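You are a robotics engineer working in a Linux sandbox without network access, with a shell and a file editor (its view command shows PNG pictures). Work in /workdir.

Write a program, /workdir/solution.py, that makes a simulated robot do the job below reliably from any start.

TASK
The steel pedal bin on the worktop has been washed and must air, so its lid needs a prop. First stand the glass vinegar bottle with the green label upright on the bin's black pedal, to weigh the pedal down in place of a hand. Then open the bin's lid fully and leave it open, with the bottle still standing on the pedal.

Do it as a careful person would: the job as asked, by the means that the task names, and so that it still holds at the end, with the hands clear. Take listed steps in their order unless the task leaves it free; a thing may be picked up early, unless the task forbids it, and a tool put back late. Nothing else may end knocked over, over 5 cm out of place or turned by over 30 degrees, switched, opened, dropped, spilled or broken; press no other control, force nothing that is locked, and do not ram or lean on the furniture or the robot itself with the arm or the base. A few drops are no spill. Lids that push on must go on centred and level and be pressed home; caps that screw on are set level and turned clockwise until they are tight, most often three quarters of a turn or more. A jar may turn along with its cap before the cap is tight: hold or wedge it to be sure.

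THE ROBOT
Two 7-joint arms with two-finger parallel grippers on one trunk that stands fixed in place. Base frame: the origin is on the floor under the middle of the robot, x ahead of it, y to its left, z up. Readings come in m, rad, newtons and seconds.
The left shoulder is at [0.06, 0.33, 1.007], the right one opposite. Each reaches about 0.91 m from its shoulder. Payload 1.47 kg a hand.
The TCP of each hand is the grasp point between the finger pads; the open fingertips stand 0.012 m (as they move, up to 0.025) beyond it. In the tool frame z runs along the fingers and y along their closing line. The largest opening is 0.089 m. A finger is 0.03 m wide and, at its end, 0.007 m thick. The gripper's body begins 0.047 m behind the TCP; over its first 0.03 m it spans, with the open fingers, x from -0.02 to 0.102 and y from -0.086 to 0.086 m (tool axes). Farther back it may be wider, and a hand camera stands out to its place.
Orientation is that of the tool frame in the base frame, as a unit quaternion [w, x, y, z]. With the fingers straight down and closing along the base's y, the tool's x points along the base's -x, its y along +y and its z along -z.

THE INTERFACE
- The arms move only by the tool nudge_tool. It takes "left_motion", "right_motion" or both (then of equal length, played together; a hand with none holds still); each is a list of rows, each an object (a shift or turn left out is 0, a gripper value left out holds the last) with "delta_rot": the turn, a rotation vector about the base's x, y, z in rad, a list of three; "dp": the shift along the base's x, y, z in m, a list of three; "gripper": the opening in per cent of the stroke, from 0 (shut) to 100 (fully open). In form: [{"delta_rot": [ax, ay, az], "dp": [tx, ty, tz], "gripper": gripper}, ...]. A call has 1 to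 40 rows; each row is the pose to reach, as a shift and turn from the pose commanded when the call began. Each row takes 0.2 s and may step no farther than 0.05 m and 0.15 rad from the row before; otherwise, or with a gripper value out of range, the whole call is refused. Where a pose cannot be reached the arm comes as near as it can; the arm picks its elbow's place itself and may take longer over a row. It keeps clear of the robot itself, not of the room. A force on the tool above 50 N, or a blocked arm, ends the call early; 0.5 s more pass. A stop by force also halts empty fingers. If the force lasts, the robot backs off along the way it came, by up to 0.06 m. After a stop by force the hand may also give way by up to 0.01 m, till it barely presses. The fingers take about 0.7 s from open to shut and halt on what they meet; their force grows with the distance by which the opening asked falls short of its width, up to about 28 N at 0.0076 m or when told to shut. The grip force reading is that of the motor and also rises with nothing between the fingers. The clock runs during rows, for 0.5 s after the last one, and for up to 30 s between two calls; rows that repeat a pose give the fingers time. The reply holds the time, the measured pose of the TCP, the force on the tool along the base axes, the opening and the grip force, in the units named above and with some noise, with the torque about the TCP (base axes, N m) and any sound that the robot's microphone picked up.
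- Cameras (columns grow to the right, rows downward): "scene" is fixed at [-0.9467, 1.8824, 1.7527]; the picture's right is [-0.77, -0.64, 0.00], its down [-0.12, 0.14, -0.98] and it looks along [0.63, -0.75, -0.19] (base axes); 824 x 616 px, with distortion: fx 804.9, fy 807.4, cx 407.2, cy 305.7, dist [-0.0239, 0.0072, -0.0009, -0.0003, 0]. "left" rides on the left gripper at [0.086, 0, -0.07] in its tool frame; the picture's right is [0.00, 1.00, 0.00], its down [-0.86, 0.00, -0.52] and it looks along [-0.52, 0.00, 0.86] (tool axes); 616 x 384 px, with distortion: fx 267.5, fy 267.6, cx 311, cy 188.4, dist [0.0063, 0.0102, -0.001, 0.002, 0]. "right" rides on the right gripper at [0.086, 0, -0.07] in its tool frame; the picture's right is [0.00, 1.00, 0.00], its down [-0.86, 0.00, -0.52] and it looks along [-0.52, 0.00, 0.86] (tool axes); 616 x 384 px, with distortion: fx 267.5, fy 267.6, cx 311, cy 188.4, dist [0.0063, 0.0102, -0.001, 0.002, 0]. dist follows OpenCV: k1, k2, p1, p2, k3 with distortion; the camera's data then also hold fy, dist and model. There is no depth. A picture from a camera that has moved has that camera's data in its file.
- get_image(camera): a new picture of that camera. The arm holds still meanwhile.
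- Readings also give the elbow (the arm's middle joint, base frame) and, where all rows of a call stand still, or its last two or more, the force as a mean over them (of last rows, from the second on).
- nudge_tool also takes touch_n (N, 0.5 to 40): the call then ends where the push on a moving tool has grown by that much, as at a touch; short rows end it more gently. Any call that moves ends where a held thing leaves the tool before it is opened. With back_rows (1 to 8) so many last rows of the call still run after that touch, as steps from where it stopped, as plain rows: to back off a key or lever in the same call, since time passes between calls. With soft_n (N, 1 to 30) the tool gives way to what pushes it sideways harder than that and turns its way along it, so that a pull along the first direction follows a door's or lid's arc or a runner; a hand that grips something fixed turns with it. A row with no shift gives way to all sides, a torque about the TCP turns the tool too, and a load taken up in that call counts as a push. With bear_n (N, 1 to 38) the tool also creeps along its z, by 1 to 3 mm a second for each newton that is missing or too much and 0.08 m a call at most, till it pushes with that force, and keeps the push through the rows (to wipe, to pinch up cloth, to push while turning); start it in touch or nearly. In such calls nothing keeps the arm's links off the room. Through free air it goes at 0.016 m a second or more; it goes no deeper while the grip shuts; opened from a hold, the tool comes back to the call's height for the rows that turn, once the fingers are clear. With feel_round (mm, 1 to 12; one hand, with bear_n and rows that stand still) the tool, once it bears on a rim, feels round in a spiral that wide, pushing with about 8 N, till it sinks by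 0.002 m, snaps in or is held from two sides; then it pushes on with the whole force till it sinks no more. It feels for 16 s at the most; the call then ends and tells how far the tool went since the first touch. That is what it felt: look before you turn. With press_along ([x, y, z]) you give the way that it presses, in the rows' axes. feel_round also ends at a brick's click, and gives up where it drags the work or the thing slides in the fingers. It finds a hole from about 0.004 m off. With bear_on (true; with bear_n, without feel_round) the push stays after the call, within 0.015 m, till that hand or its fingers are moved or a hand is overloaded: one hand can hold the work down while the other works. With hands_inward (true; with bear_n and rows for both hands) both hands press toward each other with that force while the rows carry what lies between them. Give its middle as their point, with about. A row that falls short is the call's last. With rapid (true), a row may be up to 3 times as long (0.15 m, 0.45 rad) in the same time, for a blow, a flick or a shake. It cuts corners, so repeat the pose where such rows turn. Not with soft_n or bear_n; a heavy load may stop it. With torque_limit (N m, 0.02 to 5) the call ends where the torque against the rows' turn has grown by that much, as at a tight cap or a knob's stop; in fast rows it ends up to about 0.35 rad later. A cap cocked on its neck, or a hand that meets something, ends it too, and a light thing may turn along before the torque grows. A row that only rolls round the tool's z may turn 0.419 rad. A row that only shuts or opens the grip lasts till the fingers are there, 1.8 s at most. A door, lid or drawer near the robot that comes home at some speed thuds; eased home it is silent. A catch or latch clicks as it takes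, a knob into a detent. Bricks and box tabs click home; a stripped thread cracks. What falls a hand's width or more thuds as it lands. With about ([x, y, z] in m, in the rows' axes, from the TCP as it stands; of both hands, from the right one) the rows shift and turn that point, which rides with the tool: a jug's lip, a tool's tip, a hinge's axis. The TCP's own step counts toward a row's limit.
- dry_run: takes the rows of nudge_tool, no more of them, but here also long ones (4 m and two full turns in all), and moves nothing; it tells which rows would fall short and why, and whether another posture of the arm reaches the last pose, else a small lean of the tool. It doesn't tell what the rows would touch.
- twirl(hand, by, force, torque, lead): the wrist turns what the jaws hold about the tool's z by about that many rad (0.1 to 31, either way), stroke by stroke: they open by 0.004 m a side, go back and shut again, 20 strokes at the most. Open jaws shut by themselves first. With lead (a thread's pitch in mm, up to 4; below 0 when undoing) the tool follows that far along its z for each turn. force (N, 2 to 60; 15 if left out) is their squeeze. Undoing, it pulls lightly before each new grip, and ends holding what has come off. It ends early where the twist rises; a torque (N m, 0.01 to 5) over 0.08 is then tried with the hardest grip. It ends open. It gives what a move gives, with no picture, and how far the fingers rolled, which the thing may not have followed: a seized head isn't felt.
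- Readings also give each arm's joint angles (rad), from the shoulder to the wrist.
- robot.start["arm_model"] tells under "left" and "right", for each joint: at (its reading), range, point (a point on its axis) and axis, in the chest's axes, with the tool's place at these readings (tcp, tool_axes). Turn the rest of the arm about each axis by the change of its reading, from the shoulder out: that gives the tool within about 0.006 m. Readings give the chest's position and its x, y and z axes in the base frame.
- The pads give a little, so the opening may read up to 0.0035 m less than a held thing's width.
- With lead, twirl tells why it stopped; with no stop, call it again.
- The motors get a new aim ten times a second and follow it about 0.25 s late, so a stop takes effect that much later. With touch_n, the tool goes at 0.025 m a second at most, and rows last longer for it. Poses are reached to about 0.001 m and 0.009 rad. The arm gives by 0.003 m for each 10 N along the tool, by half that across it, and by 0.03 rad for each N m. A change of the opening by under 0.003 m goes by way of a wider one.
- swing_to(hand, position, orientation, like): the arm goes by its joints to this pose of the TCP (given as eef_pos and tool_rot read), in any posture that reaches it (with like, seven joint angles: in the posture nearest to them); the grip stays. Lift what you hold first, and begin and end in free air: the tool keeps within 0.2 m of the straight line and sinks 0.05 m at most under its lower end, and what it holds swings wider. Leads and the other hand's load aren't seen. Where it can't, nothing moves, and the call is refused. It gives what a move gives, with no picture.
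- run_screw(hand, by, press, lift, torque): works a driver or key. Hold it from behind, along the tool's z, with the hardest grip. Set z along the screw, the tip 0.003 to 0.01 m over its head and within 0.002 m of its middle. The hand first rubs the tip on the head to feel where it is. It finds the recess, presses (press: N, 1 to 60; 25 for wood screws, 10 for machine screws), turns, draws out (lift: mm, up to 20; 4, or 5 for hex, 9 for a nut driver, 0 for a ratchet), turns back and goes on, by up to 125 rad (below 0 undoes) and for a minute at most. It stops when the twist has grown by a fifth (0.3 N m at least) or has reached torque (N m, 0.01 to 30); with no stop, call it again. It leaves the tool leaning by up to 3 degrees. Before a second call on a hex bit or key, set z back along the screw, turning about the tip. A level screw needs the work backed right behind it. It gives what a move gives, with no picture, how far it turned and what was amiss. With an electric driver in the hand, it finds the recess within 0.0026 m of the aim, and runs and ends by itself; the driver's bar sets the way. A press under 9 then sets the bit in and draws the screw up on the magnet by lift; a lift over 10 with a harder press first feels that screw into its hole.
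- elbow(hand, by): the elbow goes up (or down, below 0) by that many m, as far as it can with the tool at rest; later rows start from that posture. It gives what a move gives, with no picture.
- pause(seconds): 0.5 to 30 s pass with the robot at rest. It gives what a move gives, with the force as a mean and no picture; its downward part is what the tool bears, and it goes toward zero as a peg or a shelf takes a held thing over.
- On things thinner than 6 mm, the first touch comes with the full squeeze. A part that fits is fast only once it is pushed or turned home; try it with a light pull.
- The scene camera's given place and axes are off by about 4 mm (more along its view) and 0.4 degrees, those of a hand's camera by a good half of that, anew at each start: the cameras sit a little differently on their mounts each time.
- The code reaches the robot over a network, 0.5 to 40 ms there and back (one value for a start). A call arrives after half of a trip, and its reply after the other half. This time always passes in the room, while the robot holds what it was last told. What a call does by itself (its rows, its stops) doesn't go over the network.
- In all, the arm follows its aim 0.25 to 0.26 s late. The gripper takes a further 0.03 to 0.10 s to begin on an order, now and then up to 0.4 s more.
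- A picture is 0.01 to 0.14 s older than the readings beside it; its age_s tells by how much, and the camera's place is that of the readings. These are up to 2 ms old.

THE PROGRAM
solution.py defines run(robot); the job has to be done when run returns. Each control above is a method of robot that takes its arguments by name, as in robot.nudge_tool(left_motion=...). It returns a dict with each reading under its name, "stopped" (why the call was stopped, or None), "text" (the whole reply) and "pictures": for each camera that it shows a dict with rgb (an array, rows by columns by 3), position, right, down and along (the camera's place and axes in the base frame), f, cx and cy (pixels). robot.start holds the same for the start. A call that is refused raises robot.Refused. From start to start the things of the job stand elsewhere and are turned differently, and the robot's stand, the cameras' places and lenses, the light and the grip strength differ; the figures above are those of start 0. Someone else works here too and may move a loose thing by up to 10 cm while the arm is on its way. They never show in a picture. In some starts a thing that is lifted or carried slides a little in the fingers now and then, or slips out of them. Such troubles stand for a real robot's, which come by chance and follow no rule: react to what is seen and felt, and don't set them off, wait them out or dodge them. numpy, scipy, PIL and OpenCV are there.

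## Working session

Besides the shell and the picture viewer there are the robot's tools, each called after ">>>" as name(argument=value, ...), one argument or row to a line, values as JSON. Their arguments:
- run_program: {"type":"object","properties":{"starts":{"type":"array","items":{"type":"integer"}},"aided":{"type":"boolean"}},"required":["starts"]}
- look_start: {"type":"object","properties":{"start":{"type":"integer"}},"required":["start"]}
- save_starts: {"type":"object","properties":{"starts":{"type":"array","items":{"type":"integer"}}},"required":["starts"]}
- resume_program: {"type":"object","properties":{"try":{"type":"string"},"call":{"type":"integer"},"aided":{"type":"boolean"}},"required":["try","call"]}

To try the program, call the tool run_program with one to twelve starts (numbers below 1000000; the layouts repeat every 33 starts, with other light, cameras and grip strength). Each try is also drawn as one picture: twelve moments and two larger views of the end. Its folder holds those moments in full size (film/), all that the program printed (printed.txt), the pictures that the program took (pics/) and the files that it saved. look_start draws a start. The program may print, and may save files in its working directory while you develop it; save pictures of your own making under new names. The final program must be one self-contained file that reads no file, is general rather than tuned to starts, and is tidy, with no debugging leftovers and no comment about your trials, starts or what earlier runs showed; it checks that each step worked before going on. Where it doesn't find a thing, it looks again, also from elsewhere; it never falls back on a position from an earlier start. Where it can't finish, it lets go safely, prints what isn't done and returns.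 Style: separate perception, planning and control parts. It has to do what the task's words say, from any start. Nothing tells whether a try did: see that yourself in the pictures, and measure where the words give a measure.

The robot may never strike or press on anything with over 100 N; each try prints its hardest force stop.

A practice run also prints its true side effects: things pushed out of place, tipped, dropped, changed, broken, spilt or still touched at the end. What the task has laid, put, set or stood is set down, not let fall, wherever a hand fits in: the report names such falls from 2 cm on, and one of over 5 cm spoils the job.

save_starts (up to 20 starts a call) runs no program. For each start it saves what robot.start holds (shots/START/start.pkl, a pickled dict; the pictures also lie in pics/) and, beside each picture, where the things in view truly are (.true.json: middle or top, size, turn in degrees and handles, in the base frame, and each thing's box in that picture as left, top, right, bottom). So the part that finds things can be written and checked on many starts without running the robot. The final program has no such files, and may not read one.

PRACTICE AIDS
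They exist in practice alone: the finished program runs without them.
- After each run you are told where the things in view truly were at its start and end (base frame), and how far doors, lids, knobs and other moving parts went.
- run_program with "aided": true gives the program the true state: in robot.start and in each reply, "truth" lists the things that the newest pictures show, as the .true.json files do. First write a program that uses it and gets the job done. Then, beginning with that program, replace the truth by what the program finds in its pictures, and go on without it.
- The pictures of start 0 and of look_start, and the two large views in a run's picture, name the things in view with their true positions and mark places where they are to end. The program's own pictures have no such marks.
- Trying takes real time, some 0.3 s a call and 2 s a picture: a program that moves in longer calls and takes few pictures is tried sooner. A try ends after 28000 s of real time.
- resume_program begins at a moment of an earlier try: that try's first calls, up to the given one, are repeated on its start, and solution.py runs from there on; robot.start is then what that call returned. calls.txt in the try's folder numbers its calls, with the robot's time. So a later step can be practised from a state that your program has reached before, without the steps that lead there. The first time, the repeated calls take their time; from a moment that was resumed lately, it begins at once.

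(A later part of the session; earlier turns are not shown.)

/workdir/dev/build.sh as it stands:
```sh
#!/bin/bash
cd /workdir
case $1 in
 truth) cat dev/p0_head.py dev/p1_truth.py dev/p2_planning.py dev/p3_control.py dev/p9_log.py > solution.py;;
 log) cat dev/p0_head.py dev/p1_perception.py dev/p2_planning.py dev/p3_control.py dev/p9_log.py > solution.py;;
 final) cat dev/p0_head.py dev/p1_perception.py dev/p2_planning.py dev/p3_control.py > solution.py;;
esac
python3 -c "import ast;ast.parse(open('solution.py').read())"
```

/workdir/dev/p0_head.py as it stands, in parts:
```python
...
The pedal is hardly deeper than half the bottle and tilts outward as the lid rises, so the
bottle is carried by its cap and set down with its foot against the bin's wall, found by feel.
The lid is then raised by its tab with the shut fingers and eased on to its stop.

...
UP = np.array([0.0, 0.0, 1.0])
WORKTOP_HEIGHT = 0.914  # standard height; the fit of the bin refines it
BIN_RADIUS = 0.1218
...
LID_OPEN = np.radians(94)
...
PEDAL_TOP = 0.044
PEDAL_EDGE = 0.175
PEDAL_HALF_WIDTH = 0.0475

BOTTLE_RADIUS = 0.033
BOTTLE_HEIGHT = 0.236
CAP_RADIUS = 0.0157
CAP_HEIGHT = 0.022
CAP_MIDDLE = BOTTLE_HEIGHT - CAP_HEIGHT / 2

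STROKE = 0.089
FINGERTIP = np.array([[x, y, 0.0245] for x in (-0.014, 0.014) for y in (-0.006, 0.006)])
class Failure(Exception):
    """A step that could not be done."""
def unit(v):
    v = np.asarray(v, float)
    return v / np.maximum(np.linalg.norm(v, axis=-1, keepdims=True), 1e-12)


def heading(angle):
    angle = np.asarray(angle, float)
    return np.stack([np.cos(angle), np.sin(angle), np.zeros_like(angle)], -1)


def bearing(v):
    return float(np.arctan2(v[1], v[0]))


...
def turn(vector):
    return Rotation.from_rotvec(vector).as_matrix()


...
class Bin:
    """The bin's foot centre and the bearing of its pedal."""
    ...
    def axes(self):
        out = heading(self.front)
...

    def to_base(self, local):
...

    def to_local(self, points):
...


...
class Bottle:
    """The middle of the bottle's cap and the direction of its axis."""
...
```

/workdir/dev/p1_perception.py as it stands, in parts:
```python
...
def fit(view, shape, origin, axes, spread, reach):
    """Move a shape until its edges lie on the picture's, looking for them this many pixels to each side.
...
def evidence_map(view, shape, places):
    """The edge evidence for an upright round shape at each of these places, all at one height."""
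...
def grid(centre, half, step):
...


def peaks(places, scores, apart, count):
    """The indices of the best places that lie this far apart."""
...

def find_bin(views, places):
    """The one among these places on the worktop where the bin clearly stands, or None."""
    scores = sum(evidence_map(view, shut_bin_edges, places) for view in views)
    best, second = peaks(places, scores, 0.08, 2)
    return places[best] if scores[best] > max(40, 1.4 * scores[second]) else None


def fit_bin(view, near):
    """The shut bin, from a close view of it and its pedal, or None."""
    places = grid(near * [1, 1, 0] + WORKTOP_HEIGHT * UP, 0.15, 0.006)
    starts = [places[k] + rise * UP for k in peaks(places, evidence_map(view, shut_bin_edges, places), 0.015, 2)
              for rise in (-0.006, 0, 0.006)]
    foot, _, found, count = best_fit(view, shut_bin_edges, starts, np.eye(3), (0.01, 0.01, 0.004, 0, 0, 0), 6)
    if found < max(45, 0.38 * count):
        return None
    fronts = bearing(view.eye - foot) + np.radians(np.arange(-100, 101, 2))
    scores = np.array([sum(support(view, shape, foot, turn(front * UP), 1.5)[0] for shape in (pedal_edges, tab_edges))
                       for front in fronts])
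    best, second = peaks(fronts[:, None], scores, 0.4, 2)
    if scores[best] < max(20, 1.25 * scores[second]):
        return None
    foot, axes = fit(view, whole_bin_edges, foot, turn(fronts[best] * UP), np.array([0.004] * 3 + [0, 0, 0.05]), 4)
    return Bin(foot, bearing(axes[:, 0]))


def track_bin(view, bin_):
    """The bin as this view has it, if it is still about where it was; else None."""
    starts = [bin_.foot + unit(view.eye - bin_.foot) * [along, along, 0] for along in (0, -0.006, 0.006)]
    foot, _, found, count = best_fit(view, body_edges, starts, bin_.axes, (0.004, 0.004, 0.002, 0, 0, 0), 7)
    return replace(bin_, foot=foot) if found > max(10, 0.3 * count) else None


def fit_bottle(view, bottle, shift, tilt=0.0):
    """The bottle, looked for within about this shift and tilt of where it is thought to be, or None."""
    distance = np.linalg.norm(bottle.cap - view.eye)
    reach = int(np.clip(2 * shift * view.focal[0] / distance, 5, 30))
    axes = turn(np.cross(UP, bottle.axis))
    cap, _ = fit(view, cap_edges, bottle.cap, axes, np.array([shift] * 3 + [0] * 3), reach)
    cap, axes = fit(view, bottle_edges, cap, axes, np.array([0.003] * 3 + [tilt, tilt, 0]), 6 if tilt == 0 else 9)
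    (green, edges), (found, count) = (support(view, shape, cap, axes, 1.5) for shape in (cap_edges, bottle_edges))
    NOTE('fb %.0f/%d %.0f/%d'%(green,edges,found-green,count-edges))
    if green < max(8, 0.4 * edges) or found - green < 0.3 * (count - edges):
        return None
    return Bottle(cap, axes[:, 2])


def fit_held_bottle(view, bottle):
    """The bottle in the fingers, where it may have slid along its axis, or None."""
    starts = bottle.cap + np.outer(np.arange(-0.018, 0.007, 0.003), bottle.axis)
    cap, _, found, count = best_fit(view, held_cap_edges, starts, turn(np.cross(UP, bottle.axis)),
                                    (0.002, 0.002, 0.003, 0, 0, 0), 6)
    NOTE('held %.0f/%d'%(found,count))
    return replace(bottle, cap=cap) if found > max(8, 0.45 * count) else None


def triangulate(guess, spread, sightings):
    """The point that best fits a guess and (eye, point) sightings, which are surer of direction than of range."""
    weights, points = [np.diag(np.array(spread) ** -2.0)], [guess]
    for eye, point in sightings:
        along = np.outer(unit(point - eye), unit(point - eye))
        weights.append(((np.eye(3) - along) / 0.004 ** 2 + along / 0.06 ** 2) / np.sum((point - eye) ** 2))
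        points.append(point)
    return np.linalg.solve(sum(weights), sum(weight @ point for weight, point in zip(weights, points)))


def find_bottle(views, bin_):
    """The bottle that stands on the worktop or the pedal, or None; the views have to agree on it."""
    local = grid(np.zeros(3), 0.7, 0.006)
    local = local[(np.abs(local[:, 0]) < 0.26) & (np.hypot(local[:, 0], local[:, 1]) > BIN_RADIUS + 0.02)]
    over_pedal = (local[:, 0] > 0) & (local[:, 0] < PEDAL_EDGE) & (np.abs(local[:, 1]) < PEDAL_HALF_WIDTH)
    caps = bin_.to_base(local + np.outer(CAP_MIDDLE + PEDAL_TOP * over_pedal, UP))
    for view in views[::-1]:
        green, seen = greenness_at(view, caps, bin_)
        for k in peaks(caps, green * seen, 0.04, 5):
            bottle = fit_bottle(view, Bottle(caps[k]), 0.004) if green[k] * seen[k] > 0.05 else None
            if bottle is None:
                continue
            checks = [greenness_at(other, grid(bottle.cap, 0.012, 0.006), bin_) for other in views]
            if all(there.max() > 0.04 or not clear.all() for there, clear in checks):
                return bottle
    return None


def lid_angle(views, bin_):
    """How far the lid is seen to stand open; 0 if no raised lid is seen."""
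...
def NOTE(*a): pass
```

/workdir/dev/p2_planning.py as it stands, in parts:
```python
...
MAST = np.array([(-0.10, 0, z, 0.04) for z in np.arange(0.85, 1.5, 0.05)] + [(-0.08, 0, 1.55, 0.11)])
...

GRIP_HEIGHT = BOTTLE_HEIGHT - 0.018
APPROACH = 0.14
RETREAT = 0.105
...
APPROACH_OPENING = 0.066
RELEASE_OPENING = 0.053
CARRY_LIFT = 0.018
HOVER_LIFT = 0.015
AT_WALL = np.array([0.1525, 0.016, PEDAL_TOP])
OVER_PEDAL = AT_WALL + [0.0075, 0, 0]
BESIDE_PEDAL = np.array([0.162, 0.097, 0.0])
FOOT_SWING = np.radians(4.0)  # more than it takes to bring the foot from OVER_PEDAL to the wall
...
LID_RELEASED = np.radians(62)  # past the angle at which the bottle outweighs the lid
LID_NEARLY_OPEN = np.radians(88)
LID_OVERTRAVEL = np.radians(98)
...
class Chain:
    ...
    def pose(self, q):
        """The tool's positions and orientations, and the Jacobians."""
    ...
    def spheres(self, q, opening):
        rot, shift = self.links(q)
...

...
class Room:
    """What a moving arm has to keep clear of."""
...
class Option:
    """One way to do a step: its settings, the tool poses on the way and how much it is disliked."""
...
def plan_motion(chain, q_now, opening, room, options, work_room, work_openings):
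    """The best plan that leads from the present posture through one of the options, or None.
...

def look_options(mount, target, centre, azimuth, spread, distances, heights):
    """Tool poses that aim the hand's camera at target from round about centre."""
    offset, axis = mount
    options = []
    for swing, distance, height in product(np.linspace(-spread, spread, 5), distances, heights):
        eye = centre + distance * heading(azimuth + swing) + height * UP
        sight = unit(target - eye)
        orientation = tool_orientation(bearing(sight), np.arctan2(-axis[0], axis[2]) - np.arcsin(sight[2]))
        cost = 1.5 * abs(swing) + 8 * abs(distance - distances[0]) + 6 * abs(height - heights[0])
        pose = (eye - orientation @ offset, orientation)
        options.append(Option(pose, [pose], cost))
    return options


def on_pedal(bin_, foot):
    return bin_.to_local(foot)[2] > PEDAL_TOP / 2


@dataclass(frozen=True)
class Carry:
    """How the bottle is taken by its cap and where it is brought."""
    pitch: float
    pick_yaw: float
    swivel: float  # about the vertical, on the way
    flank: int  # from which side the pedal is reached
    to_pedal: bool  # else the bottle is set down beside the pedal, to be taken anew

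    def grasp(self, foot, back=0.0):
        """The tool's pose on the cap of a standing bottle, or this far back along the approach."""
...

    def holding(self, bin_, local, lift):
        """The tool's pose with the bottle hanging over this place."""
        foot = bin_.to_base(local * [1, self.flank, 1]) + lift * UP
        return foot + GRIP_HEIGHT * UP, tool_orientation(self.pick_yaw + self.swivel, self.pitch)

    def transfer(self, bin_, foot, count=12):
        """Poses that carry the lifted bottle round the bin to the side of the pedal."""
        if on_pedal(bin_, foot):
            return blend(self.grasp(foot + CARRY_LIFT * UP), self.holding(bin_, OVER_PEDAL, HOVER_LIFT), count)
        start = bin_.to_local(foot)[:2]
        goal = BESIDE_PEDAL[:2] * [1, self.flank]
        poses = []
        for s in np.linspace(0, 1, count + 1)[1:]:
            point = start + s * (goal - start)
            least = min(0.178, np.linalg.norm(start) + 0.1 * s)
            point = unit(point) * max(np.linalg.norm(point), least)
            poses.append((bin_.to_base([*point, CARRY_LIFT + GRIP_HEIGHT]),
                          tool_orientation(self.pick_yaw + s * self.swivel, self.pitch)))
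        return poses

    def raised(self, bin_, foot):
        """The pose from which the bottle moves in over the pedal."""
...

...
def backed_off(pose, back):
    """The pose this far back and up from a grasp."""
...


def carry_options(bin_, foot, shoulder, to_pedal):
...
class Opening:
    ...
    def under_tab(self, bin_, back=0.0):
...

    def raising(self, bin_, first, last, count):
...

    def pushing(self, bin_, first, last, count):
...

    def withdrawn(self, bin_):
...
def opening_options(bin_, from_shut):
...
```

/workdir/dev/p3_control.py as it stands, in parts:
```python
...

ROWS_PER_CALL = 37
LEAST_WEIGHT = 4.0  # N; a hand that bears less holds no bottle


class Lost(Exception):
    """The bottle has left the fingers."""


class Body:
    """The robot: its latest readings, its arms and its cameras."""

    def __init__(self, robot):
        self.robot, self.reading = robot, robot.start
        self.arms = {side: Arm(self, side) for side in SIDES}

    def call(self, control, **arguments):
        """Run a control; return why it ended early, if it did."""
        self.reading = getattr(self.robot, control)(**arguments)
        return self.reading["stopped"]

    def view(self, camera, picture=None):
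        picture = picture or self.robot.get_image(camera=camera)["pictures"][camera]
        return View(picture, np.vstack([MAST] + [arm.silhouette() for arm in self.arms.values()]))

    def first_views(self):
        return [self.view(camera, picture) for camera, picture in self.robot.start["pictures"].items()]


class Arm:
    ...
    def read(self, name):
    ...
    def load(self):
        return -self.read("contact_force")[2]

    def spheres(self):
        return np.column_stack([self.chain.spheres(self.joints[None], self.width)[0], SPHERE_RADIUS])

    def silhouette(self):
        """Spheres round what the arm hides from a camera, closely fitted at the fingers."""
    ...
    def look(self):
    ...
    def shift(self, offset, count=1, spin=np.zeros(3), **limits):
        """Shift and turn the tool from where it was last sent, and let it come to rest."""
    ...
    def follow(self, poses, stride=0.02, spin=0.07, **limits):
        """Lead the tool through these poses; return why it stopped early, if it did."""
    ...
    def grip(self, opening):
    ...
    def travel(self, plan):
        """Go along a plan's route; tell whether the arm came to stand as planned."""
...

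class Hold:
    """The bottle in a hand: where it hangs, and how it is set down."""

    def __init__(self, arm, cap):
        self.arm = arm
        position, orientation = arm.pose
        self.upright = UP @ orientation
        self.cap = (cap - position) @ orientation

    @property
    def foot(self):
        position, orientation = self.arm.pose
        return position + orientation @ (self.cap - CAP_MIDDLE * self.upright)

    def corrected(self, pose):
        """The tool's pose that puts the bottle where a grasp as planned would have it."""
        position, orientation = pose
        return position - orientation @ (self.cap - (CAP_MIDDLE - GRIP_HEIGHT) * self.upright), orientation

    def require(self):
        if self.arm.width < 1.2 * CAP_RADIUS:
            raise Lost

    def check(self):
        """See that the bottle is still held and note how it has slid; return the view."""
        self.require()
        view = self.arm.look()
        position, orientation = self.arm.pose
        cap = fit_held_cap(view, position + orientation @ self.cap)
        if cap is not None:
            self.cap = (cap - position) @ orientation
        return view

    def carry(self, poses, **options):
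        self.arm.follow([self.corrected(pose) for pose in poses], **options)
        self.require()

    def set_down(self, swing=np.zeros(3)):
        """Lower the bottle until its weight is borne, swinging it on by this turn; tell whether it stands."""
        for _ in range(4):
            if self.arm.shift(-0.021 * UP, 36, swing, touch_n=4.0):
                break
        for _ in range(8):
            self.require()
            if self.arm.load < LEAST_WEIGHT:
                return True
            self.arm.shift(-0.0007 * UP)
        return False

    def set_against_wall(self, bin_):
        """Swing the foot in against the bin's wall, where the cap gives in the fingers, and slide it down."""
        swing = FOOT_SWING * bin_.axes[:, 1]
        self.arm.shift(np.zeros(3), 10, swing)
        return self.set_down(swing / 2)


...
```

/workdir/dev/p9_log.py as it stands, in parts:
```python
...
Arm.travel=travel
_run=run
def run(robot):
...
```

```bash
cd /workdir/dev; python3 - <<'EOF'
s=open('p0_head.py').read()
s=s.replace('''PEDAL_HALF_WIDTH = 0.0475
''','''PEDAL_HALF_WIDTH = 0.0475
PEDAL_PIVOT = np.array([-0.095, 0.0, 0.029])
PEDAL_TRAVEL = np.radians(6.4)
''')
s=s.replace('''CAP_MIDDLE = BOTTLE_HEIGHT - CAP_HEIGHT / 2
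''','''CAP_MIDDLE = BOTTLE_HEIGHT - CAP_HEIGHT / 2
MASS_MIDDLE = 0.09
''')
s=s.replace('''bottle is carried by its cap and set down with its foot against the bin's wall, found by feel.
The lid is then raised by its tab with the shut fingers and eased on to its stop.''','''bottle is carried by its cap and set down with its foot swung in against the bin's wall.
The lid is then raised by its tab with the shut fingers and eased on to its stop.''')
open('p0_head.py','w').write(s)

s=open('p1_perception.py').read()
a=s.index('def find_bin(views, places)');b=s.index('def fit_bin(')
s=s[:a]+'''def bin_evidence(views, places):
    """How much speaks for the shut bin standing at each of these places."""
    return sum(evidence_map(view, shut_bin_edges, places) for view in views)


def bin_has_moved(views, bin_):
    """Whether the shut bin is clearly seen away from its place."""
    places = grid(bin_.foot, 0.12, 0.01)
    scores = bin_evidence(views, places)
    near = np.linalg.norm(places - bin_.foot, axis=1) < 0.03
    return scores[~near].max() > max(35, 1.2 * scores[near].max())


'''+s[b:]
s=s.replace("peaks(places, evidence_map(view, shut_bin_edges, places), 0.015, 2)","peaks(places, bin_evidence([view], places), 0.015, 2)")
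s=s.replace("if found > max(8, 0.45 * count) else None","if found > max(6, 0.3 * count) else None")
s=s.replace('''    """The bottle that stands on the worktop or the pedal, or None; the views have to agree on it."""''','''    """The foot of the bottle that stands on the worktop or the pedal, or None; the views have to agree on it."""''')
s=s.replace('''                return bottle
    return None
''','''                return standing_at(caps[k] - CAP_MIDDLE * UP, [(view.eye, bottle.cap)])
    return None


def bottle_on_pedal(view, bin_, near, sunk=0.0):
    """Where the bottle stands near this place on the pedal, or None; given as if the pedal had not sunk."""
    tilt = turn([0, sunk, 0])
    cap = PEDAL_PIVOT + tilt @ (near + CAP_MIDDLE * UP - PEDAL_PIVOT)
    bottle = fit_bottle(view, Bottle(bin_.to_base(cap), bin_.axes @ tilt @ UP), 0.007)
    if bottle is None:
        return None
    foot = PEDAL_PIVOT + (bin_.to_local(bottle.cap) - PEDAL_PIVOT) @ tilt - CAP_MIDDLE * UP
    return foot if np.all(np.abs(foot - near) < [0.02, 0.02, 0.012]) else None
''')
a=s.index('def triangulate(');b=s.index('def find_bottle(')
s=s[:a]+'''def standing_at(foot, sightings):
    """The foot of a bottle that stands about here, from (eye, cap) sightings, surer of direction than of range."""
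    weights, caps = [np.diag(np.array([0.02, 0.02, 0.003]) ** -2)], [foot + CAP_MIDDLE * UP]
    for eye, cap in sightings:
        along = np.outer(unit(cap - eye), unit(cap - eye))
        weights.append(((np.eye(3) - along) / 0.004 ** 2 + along / 0.06 ** 2) / np.sum((cap - eye) ** 2))
        caps.append(cap)
    return np.linalg.solve(sum(weights), sum(weight @ cap for weight, cap in zip(weights, caps))) - CAP_MIDDLE * UP


'''+s[b:]
s=s.replace('''def fit_bottle(view, bottle, shift, tilt=0.0):
    """The bottle, looked for within about this shift and tilt of where it is thought to be, or None."""''','''def fit_bottle(view, bottle, shift):
    """The bottle, looked for within about this shift of where it is thought to be, or None."""''')
s=s.replace('''    cap, axes = fit(view, bottle_edges, cap, axes, np.array([0.003] * 3 + [tilt, tilt, 0]), 6 if tilt == 0 else 9)
''','''    cap, _ = fit(view, bottle_edges, cap, axes, np.array([0.003] * 3 + [0] * 3), 6)
''')
s=s.replace("    return Bottle(cap, axes[:, 2])\n","    return replace(bottle, cap=cap)\n")
s=s.replace('''    return replace(bin_, foot=foot) if found > max(10''','''    NOTE('track %.0f/%d'%(found,count),(foot-bin_.foot)@bin_.axes*1000)
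    return replace(bin_, foot=foot) if found > max(10''')
s=s.replace('''    if found < max(45, 0.38 * count):''','''    NOTE('fitbin %.0f/%d'%(found,count))
    if found < max(45, 0.38 * count):''')
s=s.replace('''    if scores[best] < max(20, 1.25''','''    NOTE('yaw',scores[[best,second]])
    if scores[best] < max(20, 1.25''')
s=s.replace('''    return scores[~near].max() > max(35''','''    NOTE('moved? %.0f here %.0f'%(scores[~near].max(),scores[near].max()))
    return scores[~near].max() > max(35''')
open('p1_perception.py','w').write(s)

s=open('p3_control.py').read()
a=s.index('ROWS_PER_CALL');b=s.index('class Body')
s=s[:a]+'''ROWS_PER_CALL = 37
LEAST_WEIGHT = 4.0  # N; a hand that bears less does not carry the bottle
MOST_SLIDE = 0.008  # a bottle that has slid farther in the fingers is taken anew
FARTHEST_OUT = 0.156  # a bottle farther from the wall would topple off the sunk pedal
LID_SEEN_OPEN = np.radians(85)
ATTEMPTS = 8


class Setback(Exception):
    """The bottle or the bin is no longer where the plan has it."""


'''+s[b:]
s=s.replace('''        return -self.read("contact_force")[2]
''','''        return -self.read("contact_force")[2]

    @property
    def parked(self):
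        return np.linalg.norm(self.pose[0] - self.home[0]) < 0.01
''')
a=s.index('class Hold:')
s=s[:a]+'''class Hold:
    """The bottle in a hand: how it hangs there, and how it is carried and set down."""

    def __init__(self, arm, foot):
        self.arm = arm
        position, orientation = arm.pose
        self.taken = Bottle((foot + CAP_MIDDLE * UP - position) @ orientation, UP @ orientation)
        self.hanging = self.taken  # both in the tool frame

    def in_base(self, bottle):
        position, orientation = self.arm.pose
        return Bottle(position + orientation @ bottle.cap, orientation @ bottle.axis)

    @property
    def foot(self):
        return self.in_base(self.hanging).foot

    @property
    def gripped(self):
        return self.arm.width > 1.2 * CAP_RADIUS

    def corrected(self, pose):
        """The tool's pose that puts the bottle where a grasp as planned would have it."""
        position, orientation = pose
        cap = position + (CAP_MIDDLE - GRIP_HEIGHT) * orientation @ self.taken.axis
        orientation = orientation @ turn(np.cross(self.hanging.axis, self.taken.axis))
        return cap - orientation @ self.hanging.cap, orientation

    def carry(self, poses, **options):
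        if self.arm.follow([self.corrected(pose) for pose in poses], **options):
            raise Setback("the carried bottle slipped or met something")
        if not self.gripped or self.arm.load < LEAST_WEIGHT:
            raise Setback("the hand no longer bears the bottle")

    def watch(self, most_slide=MOST_SLIDE):
        """See how the bottle has slid in the fingers; return the view."""
        view = self.arm.look()
        seen = fit_held_bottle(view, self.in_base(replace(self.hanging, cap=self.taken.cap)))
        if seen is not None:
            position, orientation = self.arm.pose
            self.hanging = replace(self.hanging, cap=(seen.cap - position) @ orientation)
        NOTE('slide', 1000 * (self.hanging.cap - self.taken.cap) @ self.taken.axis)
        if (self.taken.cap - self.hanging.cap) @ self.taken.axis > most_slide:
            raise Setback("the bottle has slid in the fingers")
        return view

    def plumb(self):
        """Feel, from the torque of its weight, whether the freely hanging bottle has swung in the fingers."""
        weights, torques = [], []
        for _ in range(6):
            weights.append(self.arm.load)
            torques.append(self.arm.read("wrist_torque"))
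            position, orientation = self.arm.pose
            lever = (self.in_base(self.hanging).cap - position) * [1, 1, 0]
            lever += np.cross(UP, np.mean(torques, 0)) / np.mean(weights)
            axis = unit(lever + (CAP_MIDDLE - MASS_MIDDLE) * UP) @ orientation
            NOTE('plumb', np.degrees(np.cross(axis, self.hanging.axis)))
            if np.linalg.norm(axis - self.hanging.axis) < np.radians(2.5):
                return
            self.arm.body.call("pause", seconds=0.5)
        self.hanging = replace(self.hanging, axis=axis)

    def set_down(self, swing=np.zeros(3)):
        """Lower the bottle until its weight is borne, swinging it on by this turn; tell whether it stands."""
        for _ in range(4):
            if self.arm.load < LEAST_WEIGHT or self.arm.shift(-0.021 * UP, 36, swing, touch_n=4.0):
                break
            swing = np.zeros(3)
        for _ in range(8):
            if self.arm.load < LEAST_WEIGHT:
                return True
            self.arm.shift(-0.0007 * UP)
        return False

    def set_against_wall(self, bin_):
        """Swing the foot in against the bin's wall, where the cap gives in the fingers, and slide it down."""
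        swing = FOOT_SWING * bin_.axes[:, 1]
        self.arm.shift(np.zeros(3), 10, swing)
        return self.set_down(swing / 2)


class Job:
    """The steps of the job, with their checks."""

    def __init__(self, robot):
        self.body = Body(robot)
        self.arms = list(self.body.arms.values())
        self.bin = None
        self.bottle = None  # its foot, where it last stood
        self.surveyed = False
        self.hold = None
        self.weighted = False
        self.lid = 0.0

    # ---------------------------------------------------------------------- getting there

    def nearest_arms(self, point):
        return sorted(self.arms, key=lambda arm: np.linalg.norm(arm.chain.shoulder - point))

    def other(self, arm):
        return next(other for other in self.arms if other is not arm)

    def best_plan(self, arm, options, openings=None, parked=False, **changes):
        """The arm's best plan, or None; changes tell how the room differs while it does an option."""
        others = np.vstack([MAST, self.other(arm).home_spheres if parked else self.other(arm).spheres()])
        room = Room(self.bin, others, arm.chain.shoulder, self.surveyed, self.bottle, self.lid)
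        return plan_motion(arm.chain, arm.joints, arm.width, room, options, replace(room, **changes),
                           openings or [arm.width])

    def take_up(self, arm, options, openings=None, **changes):
        """Bring the arm to the beginning of its best option; return that option's settings, or None."""
        for _ in range(3):
            plan = self.best_plan(arm, options, openings, **changes)
            if plan is None or arm.travel(plan):
                return plan and plan.settings
        return None

    def engage(self, options_for, openings, **changes):
        """Let the arm that is better placed take up a step, with the other out of its way."""
        options = {arm: options_for(arm) for arm in self.arms}
        plans = {arm: self.best_plan(arm, options[arm], openings, True, **changes) for arm in self.arms}
        for arm in sorted((arm for arm in plans if plans[arm]), key=lambda arm: plans[arm].cost):
            other = self.other(arm)
            if not other.parked:
                self.take_up(other, [Option(other.home, [other.home])])
            elif arm.travel(plans[arm]):
                return arm, plans[arm].settings
            settings = self.take_up(arm, options[arm], openings, **changes)
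            if settings:
                return arm, settings
        return None

    # ---------------------------------------------------------------------- looking

    def look_at(self, target, centre, azimuth, distances):
        """A hand's view of target from round about centre, or None if no hand gets there."""
        for arm in self.nearest_arms(centre + distances[0] * heading(azimuth)):
            if self.take_up(arm, look_options(arm.mount, target, centre, azimuth, distances)):
                return arm.look()
        return None

    def measure_bin(self, view, known):
        """Take the bin's pose from a close view; a known bin need not show its pedal. Tell whether that worked."""
        seen = fit_bin(view, self.bin.foot) or known and track_bin(view, known)
        self.bin = seen or self.bin
        return bool(seen)

    def survey_bin(self, views):
        """Look closely at the likeliest place of the bin, and at the next if it is not there; return that view."""
        known = self.bin
        places = grid(known.foot, 0.15, 0.01) if known else places_in_reach([arm.chain.shoulder for arm in self.arms])
        scores = np.zeros(len(places))
        for swing in (0, 0.7, -0.7) * 3:
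            scores += bin_evidence(views, places)
            place = places[scores.argmax()]
            NOTE('place', place, scores[peaks(places, scores, 0.08, 2)])
            self.bin = known or Bin(place, bearing(self.nearest_arms(place)[0].chain.shoulder - place))
            self.bin = replace(self.bin, foot=place)
            azimuth = self.bin.front + swing
            view = self.look_at(place + 0.1 * heading(azimuth) + 0.17 * UP, place, azimuth, (0.38, 0.44, 0.33))
            if view and self.measure_bin(view, known):
                return view
            scores[np.linalg.norm(places - place, axis=1) < 0.1] -= 30
            views = [view or self.body.view("scene")]
        raise Failure("the bin and its pedal were not found")

    def survey(self, views):
        """Find the bin, then look along the worktop on both sides of it until the bottle is seen."""
        self.surveyed = False
        views = [self.survey_bin(views)]
        for side in (0.15, 0.4, -0.15, -0.4, 0.0, 0.3):
            place = self.bin.to_base([0.08, side, 0])
            view = self.look_at(place + 0.14 * UP, place, self.bin.front, (0.3, 0.36, 0.24))
            if view is None:
                continue
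            if abs(side) < 0.2:
                self.measure_bin(view, self.bin)
            views = [views[-1], view]
            foot = find_bottle(views, self.bin)
            if foot is not None:
                self.bottle, self.surveyed = foot, True
                return
        raise Failure("no standing bottle was found")

    def follow_bin(self, view):
        """Take the bin's place from the camera that also sees the held bottle."""
        seen = track_bin(view, self.bin)
        if seen is None:
            raise Setback("the bin is not where it was")
        self.bin = seen

    # ---------------------------------------------------------------------- the bottle

    def plan_carry(self):
        for to_pedal in (True, False):
            chosen = self.engage(lambda arm: carry_options(self.bin, self.bottle, arm.chain.shoulder, to_pedal),
                                 CARRY_OPENINGS, bottle=None)
            if chosen:
                return chosen
        raise Failure("no arm can bring the bottle to the pedal")

    def close_in(self, arm, carry):
        """Lead the open fingers round the cap, watching it; tell whether they got there with all in place."""
        planned, sightings = self.bottle, []
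        for back, leeway in ((0.07, 0.02), (0.035, 0.009), (0.0, 0.009)):
            view = arm.look()
            seen = fit_bottle(view, Bottle(self.bottle + CAP_MIDDLE * UP), leeway / 2)
            if seen is None:
                return False
            sightings.append((view.eye, seen.cap))
            expected, self.bottle = self.bottle, standing_at(planned, sightings)
            NOTE('sight', 1000 * (self.bottle - expected))
            if np.linalg.norm(self.bottle - expected) > leeway:
                return False
            if back == 0 and bin_has_moved([view, self.body.view("scene")], self.bin):
                return False
            if not arm.reach(carry.grasp(self.bottle, back), stride=0.012):
                return False
        return True

    def pick(self, arm, carry):
        before = arm.pose
        arm.grip(APPROACH_OPENING)
        if self.close_in(arm, carry):
            arm.grip(0)
            if abs(arm.width - 2 * CAP_RADIUS) < 0.006:
                self.hold = Hold(arm, self.bottle)
                return
            arm.grip(APPROACH_OPENING)
        arm.follow([before])
        raise Setback("the cap was not where it had been seen, or the bin had moved")

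    def bring(self, carry):
        """Carry the held bottle to its place and stand it there."""
        hold, start = self.hold, self.bottle
        hold.carry([carry.grasp(start + CARRY_LIFT * UP)], stride=0.005)
        hold.watch()
        hold.carry(carry.transfer(self.bin, start), touch_n=5.0)
        self.follow_bin(hold.watch())
        if not on_pedal(self.bin, start):
            hold.plumb()
        if carry.to_pedal:
            hold.carry([carry.raised(self.bin, start), carry.holding(self.bin, OVER_PEDAL, HOVER_LIFT)],
                       stride=0.012, touch_n=5.0)
            self.follow_bin(hold.watch(HOVER_LIFT))
            hold.carry([carry.holding(self.bin, OVER_PEDAL, HOVER_LIFT)])
        else:
            hold.carry([carry.holding(self.bin, BESIDE_PEDAL, CARRY_LIFT)])
        if not (hold.set_against_wall(self.bin) if carry.to_pedal else hold.set_down()):
            raise Setback("nothing was felt under the bottle")
        self.bottle = self.bin.to_base(carry.flanked(AT_WALL if carry.to_pedal else BESIDE_PEDAL))
        self.release()

    def release(self):
        arm, self.hold = self.hold.arm, None
        arm.grip(RELEASE_OPENING)
        arm.follow([backed_off(arm.pose, RETREAT)], stride=0.012)

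    def let_go(self):
        """Stand a held bottle on the worktop, clear of the pedal, and draw the hand back."""
        hold = self.hold
        if hold is None:
            return
        if hold.gripped:
            hold.arm.follow(way_off_pedal(self.bin, hold.foot, hold.arm.pose), stride=0.008)
            hold.set_down()
        self.bottle = hold.foot
        self.release()

    def stands_at_wall(self, view, leeway):
        self.bin = track_bin(view, self.bin) or self.bin
        foot = bottle_on_pedal(view, self.bin, self.bin.to_local(self.bottle))
        NOTE('stands', foot)
        return foot is not None and foot[0] < FARTHEST_OUT + leeway and abs(foot[1]) < 0.03

    def weigh_pedal(self):
        leeway = 0.0
        for _ in range(ATTEMPTS):
            arm, carry = self.plan_carry()
            try:
                self.pick(arm, carry)
                self.bring(carry)
                if carry.to_pedal:
                    self.weighted = self.stands_at_wall(arm.look(), leeway)
                    leeway += 0.001
            except Setback as setback:
                print(f"Looking again: {setback}.")
                self.let_go()
            if self.weighted:
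                return
            self.survey([arm.look(), self.body.view("scene")])
        raise Failure("the bottle would not stand on the pedal")

    # ---------------------------------------------------------------------- the lid

    def plan_opening(self, from_shut):
        options = opening_options(self.bin, from_shut)
        chosen = self.engage(lambda arm: options, [0.0] * len(options[0].poses), lid=None)
        if not chosen:
            raise Failure("no arm can reach the lid")
        chosen[0].grip(0)
        return chosen

    def get_under_tab(self, arm, opening):
        """Feel for the wall under the tab; tell whether the fingertips are in place there."""
        arm.reach(opening.under_tab(self.bin, 0.004))
        if not arm.shift(-0.026 * self.bin.axes[:, 0], 36, touch_n=2.0):
            return False
        position, orientation = arm.pose
        gap = np.linalg.norm(self.bin.to_local(position + FINGERTIP @ orientation.T)[:, :2], axis=1).min() - BIN_RADIUS
        NOTE('gap', gap)
        self.bin = replace(self.bin, foot=self.bin.to_base([gap, 0, 0]))
        return arm.reach(opening.under_tab(self.bin), stride=0.005)

    def raise_lid(self, arm, opening):
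        """Raise the lid by its tab until the bottle holds it; if it resists, lower it again. Tell whether it rose."""
        if self.get_under_tab(arm, opening):
            arc = opening.raising(self.bin, 0, LID_RELEASED, 21)
            if not arm.follow(arc, stride=0.005, touch_n=8.0):
                self.body.call("pause", seconds=1.5)
                return True
            reached = np.argmin([np.linalg.norm(position - arm.pose[0]) for position, _ in arc])
            arm.follow(arc[reached::-1] + [opening.under_tab(self.bin)], stride=0.005)
        arm.follow([opening.under_tab(self.bin, 0.08)])
        return False

    def push_lid(self, arm, opening):
        """Push the raised lid on until its stop is felt, and draw the hand back."""
        arm.follow(opening.pushing(self.bin, LID_RELEASED - 0.05, LID_RELEASED - 0.05, 1), stride=0.012)
        if not arm.follow(opening.pushing(self.bin, LID_RELEASED, LID_NEARLY_OPEN, 7), stride=0.004, touch_n=3.0):
            arm.follow(opening.pushing(self.bin, LID_NEARLY_OPEN, LID_OVERTRAVEL, 2), stride=0.0007, touch_n=1.5)
        arm.follow([opening.withdrawn(self.bin)])

    def inspect(self, arm):
        """Stand back to see how far the lid is open and that the bottle is still on the pedal."""
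        views = [arm.look(), self.body.view("scene")]
        place = self.bin.to_local(self.bottle)
        for swing in (0, 0.6, -0.6):
            view = self.look_at(self.bin.to_base([0.05, 0, 0.25]), self.bin.foot, self.bin.front + swing,
                                (0.42, 0.48, 0.36))
            if view is None:
                continue
            views.append(view)
            self.bin = track_bin(view, self.bin) or self.bin
            self.lid = lid_angle(views, self.bin)
            sunk = PEDAL_TRAVEL * min(1, self.lid / LID_RELEASED)
            self.weighted = bottle_on_pedal(view, self.bin, place, sunk) is not None
            NOTE('end', bottle_on_pedal(view, self.bin, place, sunk))
            if self.weighted:
                return
        raise Failure("the bottle is no longer seen on the pedal")

    def open_lid(self):
        for _ in range(4):
            from_shut = self.lid < LID_RELEASED / 2
            arm, opening = self.plan_opening(from_shut)
            if not from_shut or self.raise_lid(arm, opening):
                self.push_lid(arm, opening)
                self.lid = LID_OPEN
            self.inspect(arm)
            if self.lid > LID_SEEN_OPEN:
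                return
        raise Failure("the lid would not stay fully open")


def run(robot):
    job = Job(robot)
    try:
        job.survey(job.body.first_views())
        job.weigh_pedal()
        job.open_lid()
        print("Done: the bottle stands on the pedal and the lid is fully open.")
    except (Failure, robot.Refused) as reason:
        job.let_go()
        missing = "the lid is not fully open" if job.weighted else "the bottle does not prop the lid open"
        print(f"Not done: {missing} ({reason}).")
'''
open('p3_control.py','w').write(s)

s=open('p2_planning.py').read()
s=s.replace('''def look_options(mount, target, centre, azimuth, spread, distances, heights):
    """Tool poses that aim the hand's camera at target from round about centre."""
    offset, axis = mount
    options = []
    for swing, distance, height in product(np.linspace(-spread, spread, 5), distances, heights):''','''def places_in_reach(shoulders):
    """The places on the worktop where a thing may stand that an arm is to work on."""
    places = grid(WORKTOP_HEIGHT * UP, 1.2, 0.01)
    reach = np.min([np.linalg.norm((places - shoulder)[:, :2], axis=1) for shoulder in shoulders], 0)
    return places[(reach > 0.28) & (reach < 0.85) & (places[:, 0] > -0.25)]


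def look_options(mount, target, centre, azimuth, distances):
    """Tool poses that aim the hand's camera at target from round about centre; the first distance is the best."""
    offset, axis = mount
    options = []
    for swing, distance, height in product(np.linspace(-0.5, 0.5, 5), distances, LOOK_HEIGHTS):''')
s=s.replace("6 * abs(height - heights[0])","6 * (height - LOOK_HEIGHTS[0])")
s=s.replace('''
GRIP_HEIGHT =''','''LOOK_HEIGHTS = (0.45, 0.52, 0.6)

GRIP_HEIGHT =''')
s=s.replace('''    return bin_.to_local(foot)[2] > PEDAL_TOP / 2

''','''    return bin_.to_local(foot)[2] > PEDAL_TOP / 2


def way_off_pedal(bin_, foot, pose):
    """Poses that take a held bottle from over the pedal to its side; none if it hangs clear of it."""
    local = bin_.to_local(foot)
    if not on_pedal(bin_, foot) or local[0] < 0 or abs(local[1]) > BESIDE_PEDAL[1] - 0.01:
        return []
    height = max(local[2], PEDAL_TOP + HOVER_LIFT)
    goals = [(*local[:2], height), (BESIDE_PEDAL[0], np.copysign(BESIDE_PEDAL[1], local[1]), height)]
    return [(pose[0] + bin_.to_base(goal) - foot, pose[1]) for goal in goals]

''')
s=s.replace('''    def holding(self, bin_, local, lift):
        """The tool's pose with the bottle hanging over this place."""
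        foot = bin_.to_base(local * [1, self.flank, 1]) + lift * UP''','''    def flanked(self, local):
        return local * [1, self.flank, 1]

    def holding(self, bin_, local, lift):
        """The tool's pose with the bottle hanging over this place."""
        foot = bin_.to_base(self.flanked(local)) + lift * UP''')
s=s.replace("goal = BESIDE_PEDAL[:2] * [1, self.flank]","goal = self.flanked(BESIDE_PEDAL)[:2]")
open('p2_planning.py','w').write(s)

s=open('p9_log.py').read()
s=s.replace("STEPS={","STEPS={'survey','close_in','watch','plumb','get_under_tab',")
s=s.replace("_run=run","def NOTE(*a): print('     ..',*[np.round(x,4 if np.abs(x).max()<1.5 else 1) if isinstance(x,(np.ndarray,float)) else x for x in a],file=SPY.f,flush=True)\n_run=run")
open('p9_log.py','w').write(s)
EOF
./build.sh log; python3 -m pyflakes ../solution.py 2>/dev/null | head
```

```text
(no output)
```

>>> run_program(
  starts=[19,20,21],
  aided=true,
)

```text
start 19: the program ran to its end; ended at 142 s after 46 calls; force stops 0; side effects: none; picture: runs/016_start19/film.png
truly, at the start (base frame, m): condiment bottle middle [0.655, 0.269, 1.03], turned 9.0 degrees; pedal middle [0.453, 0.382, 0.953], turned to -0.0 degrees (shut 0.0, open 6.0); pedal bin lid middle [0.558, 0.487, 1.277], turned to -0.0 degrees (shut 0.0, open 94.0); lid middle [0.655, 0.269, 1.141], turned 9.0 degrees; pedal bin middle [0.559, 0.488, 1.086], turned -45.0 degrees
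truly, at the end (base frame, m): condiment bottle middle [0.457, 0.358, 1.046], turned 17.0 degrees; pedal middle [0.453, 0.383, 0.925], turned to 6.5 degrees (shut 0.0, open 6.0); pedal bin lid middle [0.663, 0.593, 1.388], turned to 94.0 degrees (shut 0.0, open 94.0); lid middle [0.448, 0.349, 1.156], turned 17.0 degrees
truly, parts that move: pedal turns from 0 (shut) to 6 (open) degrees: -0 at the start, -0 to 6.5 on the way, 6.5 at the end; pedal bin lid turns from 0 (shut) to 94 (open) degrees: -0 at the start, -0 to 94 on the way, 94 at the end; middle drawer slides from 0 (shut) to 380 (open) mm: 0 at the start, 0 to 0 on the way, 0 at the end; plate cupboard door turns from 0 (shut) to 92 (open) degrees: 0 at the start, 0 to 0 on the way, 0 at the end
Done: the bottle stands on the pedal and the lid is fully open.
46 calls; cpu 28 B [0.1638 0.0198 0.132 ] tilt 7 cap [0.1765 0.0198 0.242 ] bin [0.559 0.488] lid 94.0

start 20: the program ran to its end; ended at 153 s after 50 calls; force stops 0; side effects: none; picture: runs/016_start20/film.png
truly, at the start (base frame, m): condiment bottle middle [0.815, 0.344, 1.03], turned 34.0 degrees; pedal middle [0.453, 0.523, 0.953], turned to -0.0 degrees (shut 0.0, open 6.0); pedal bin lid middle [0.558, 0.629, 1.277], turned to -0.0 degrees (shut 0.0, open 94.0); pedal bin middle [0.559, 0.629, 1.086], turned -45.0 degrees
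truly, at the end (base frame, m): condiment bottle middle [0.454, 0.501, 1.046], turned 64.0 degrees; pedal middle [0.453, 0.524, 0.925], turned to 6.5 degrees (shut 0.0, open 6.0); pedal bin lid middle [0.663, 0.734, 1.388], turned to 94.0 degrees (shut 0.0, open 94.0); lid middle [0.445, 0.492, 1.156], turned 64.0 degrees
truly, parts that move: pedal turns from 0 (shut) to 6 (open) degrees: -0 at the start, -0 to 6.5 on the way, 6.5 at the end; pedal bin lid turns from 0 (shut) to 94 (open) degrees: -0 at the start, -0 to 94 on the way, 94 at the end; middle drawer slides from 0 (shut) to 380 (open) mm: 0 at the start, 0 to 0 on the way, 0 at the end; plate cupboard door turns from 0 (shut) to 92 (open) degrees: 0 at the start, 0 to 0 on the way, 0 at the end
Done: the bottle stands on the pedal and the lid is fully open.
50 calls; cpu 26 B [0.1652 0.017  0.132 ] tilt 7 cap [0.1779 0.017  0.242 ] bin [0.559 0.63 ] lid 94.0

start 21: the program ran to its end; ended at 148 s after 46 calls; force stops 0; side effects: none; picture: runs/016_start21/film.png
truly, at the start (base frame, m): condiment bottle middle [0.848, 0.202, 1.03], turned 115.0 degrees; pedal middle [0.523, 0.382, 0.953], turned to -0.0 degrees (shut 0.0, open 6.0); pedal bin lid middle [0.629, 0.487, 1.277], turned to -0.0 degrees (shut 0.0, open 94.0); pedal bin middle [0.629, 0.488, 1.086], turned -45.0 degrees
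truly, at the end (base frame, m): condiment bottle middle [0.53, 0.356, 1.046], turned 140.0 degrees; pedal middle [0.524, 0.383, 0.925], turned to 6.5 degrees (shut 0.0, open 6.0); pedal bin lid middle [0.734, 0.593, 1.388], turned to 94.0 degrees (shut 0.0, open 94.0); lid middle [0.521, 0.347, 1.156], turned 140.0 degrees
truly, parts that move: pedal turns from 0 (shut) to 6 (open) degrees: -0 at the start, -0 to 6.5 on the way, 6.5 at the end; pedal bin lid turns from 0 (shut) to 94 (open) degrees: -0 at the start, -0 to 94 on the way, 94 at the end; middle drawer slides from 0 (shut) to 380 (open) mm: 0 at the start, 0 to 0 on the way, 0 at the end; plate cupboard door turns from 0 (shut) to 92 (open) degrees: 0 at the start, 0 to 0 on the way, 0 at the end
Done: the bottle stands on the pedal and the lid is fully open.
46 calls; cpu 27 B [0.1638 0.0226 0.132 ] tilt 7 cap [0.1765 0.0226 0.242 ] bin [0.63  0.488] lid 94.0
```

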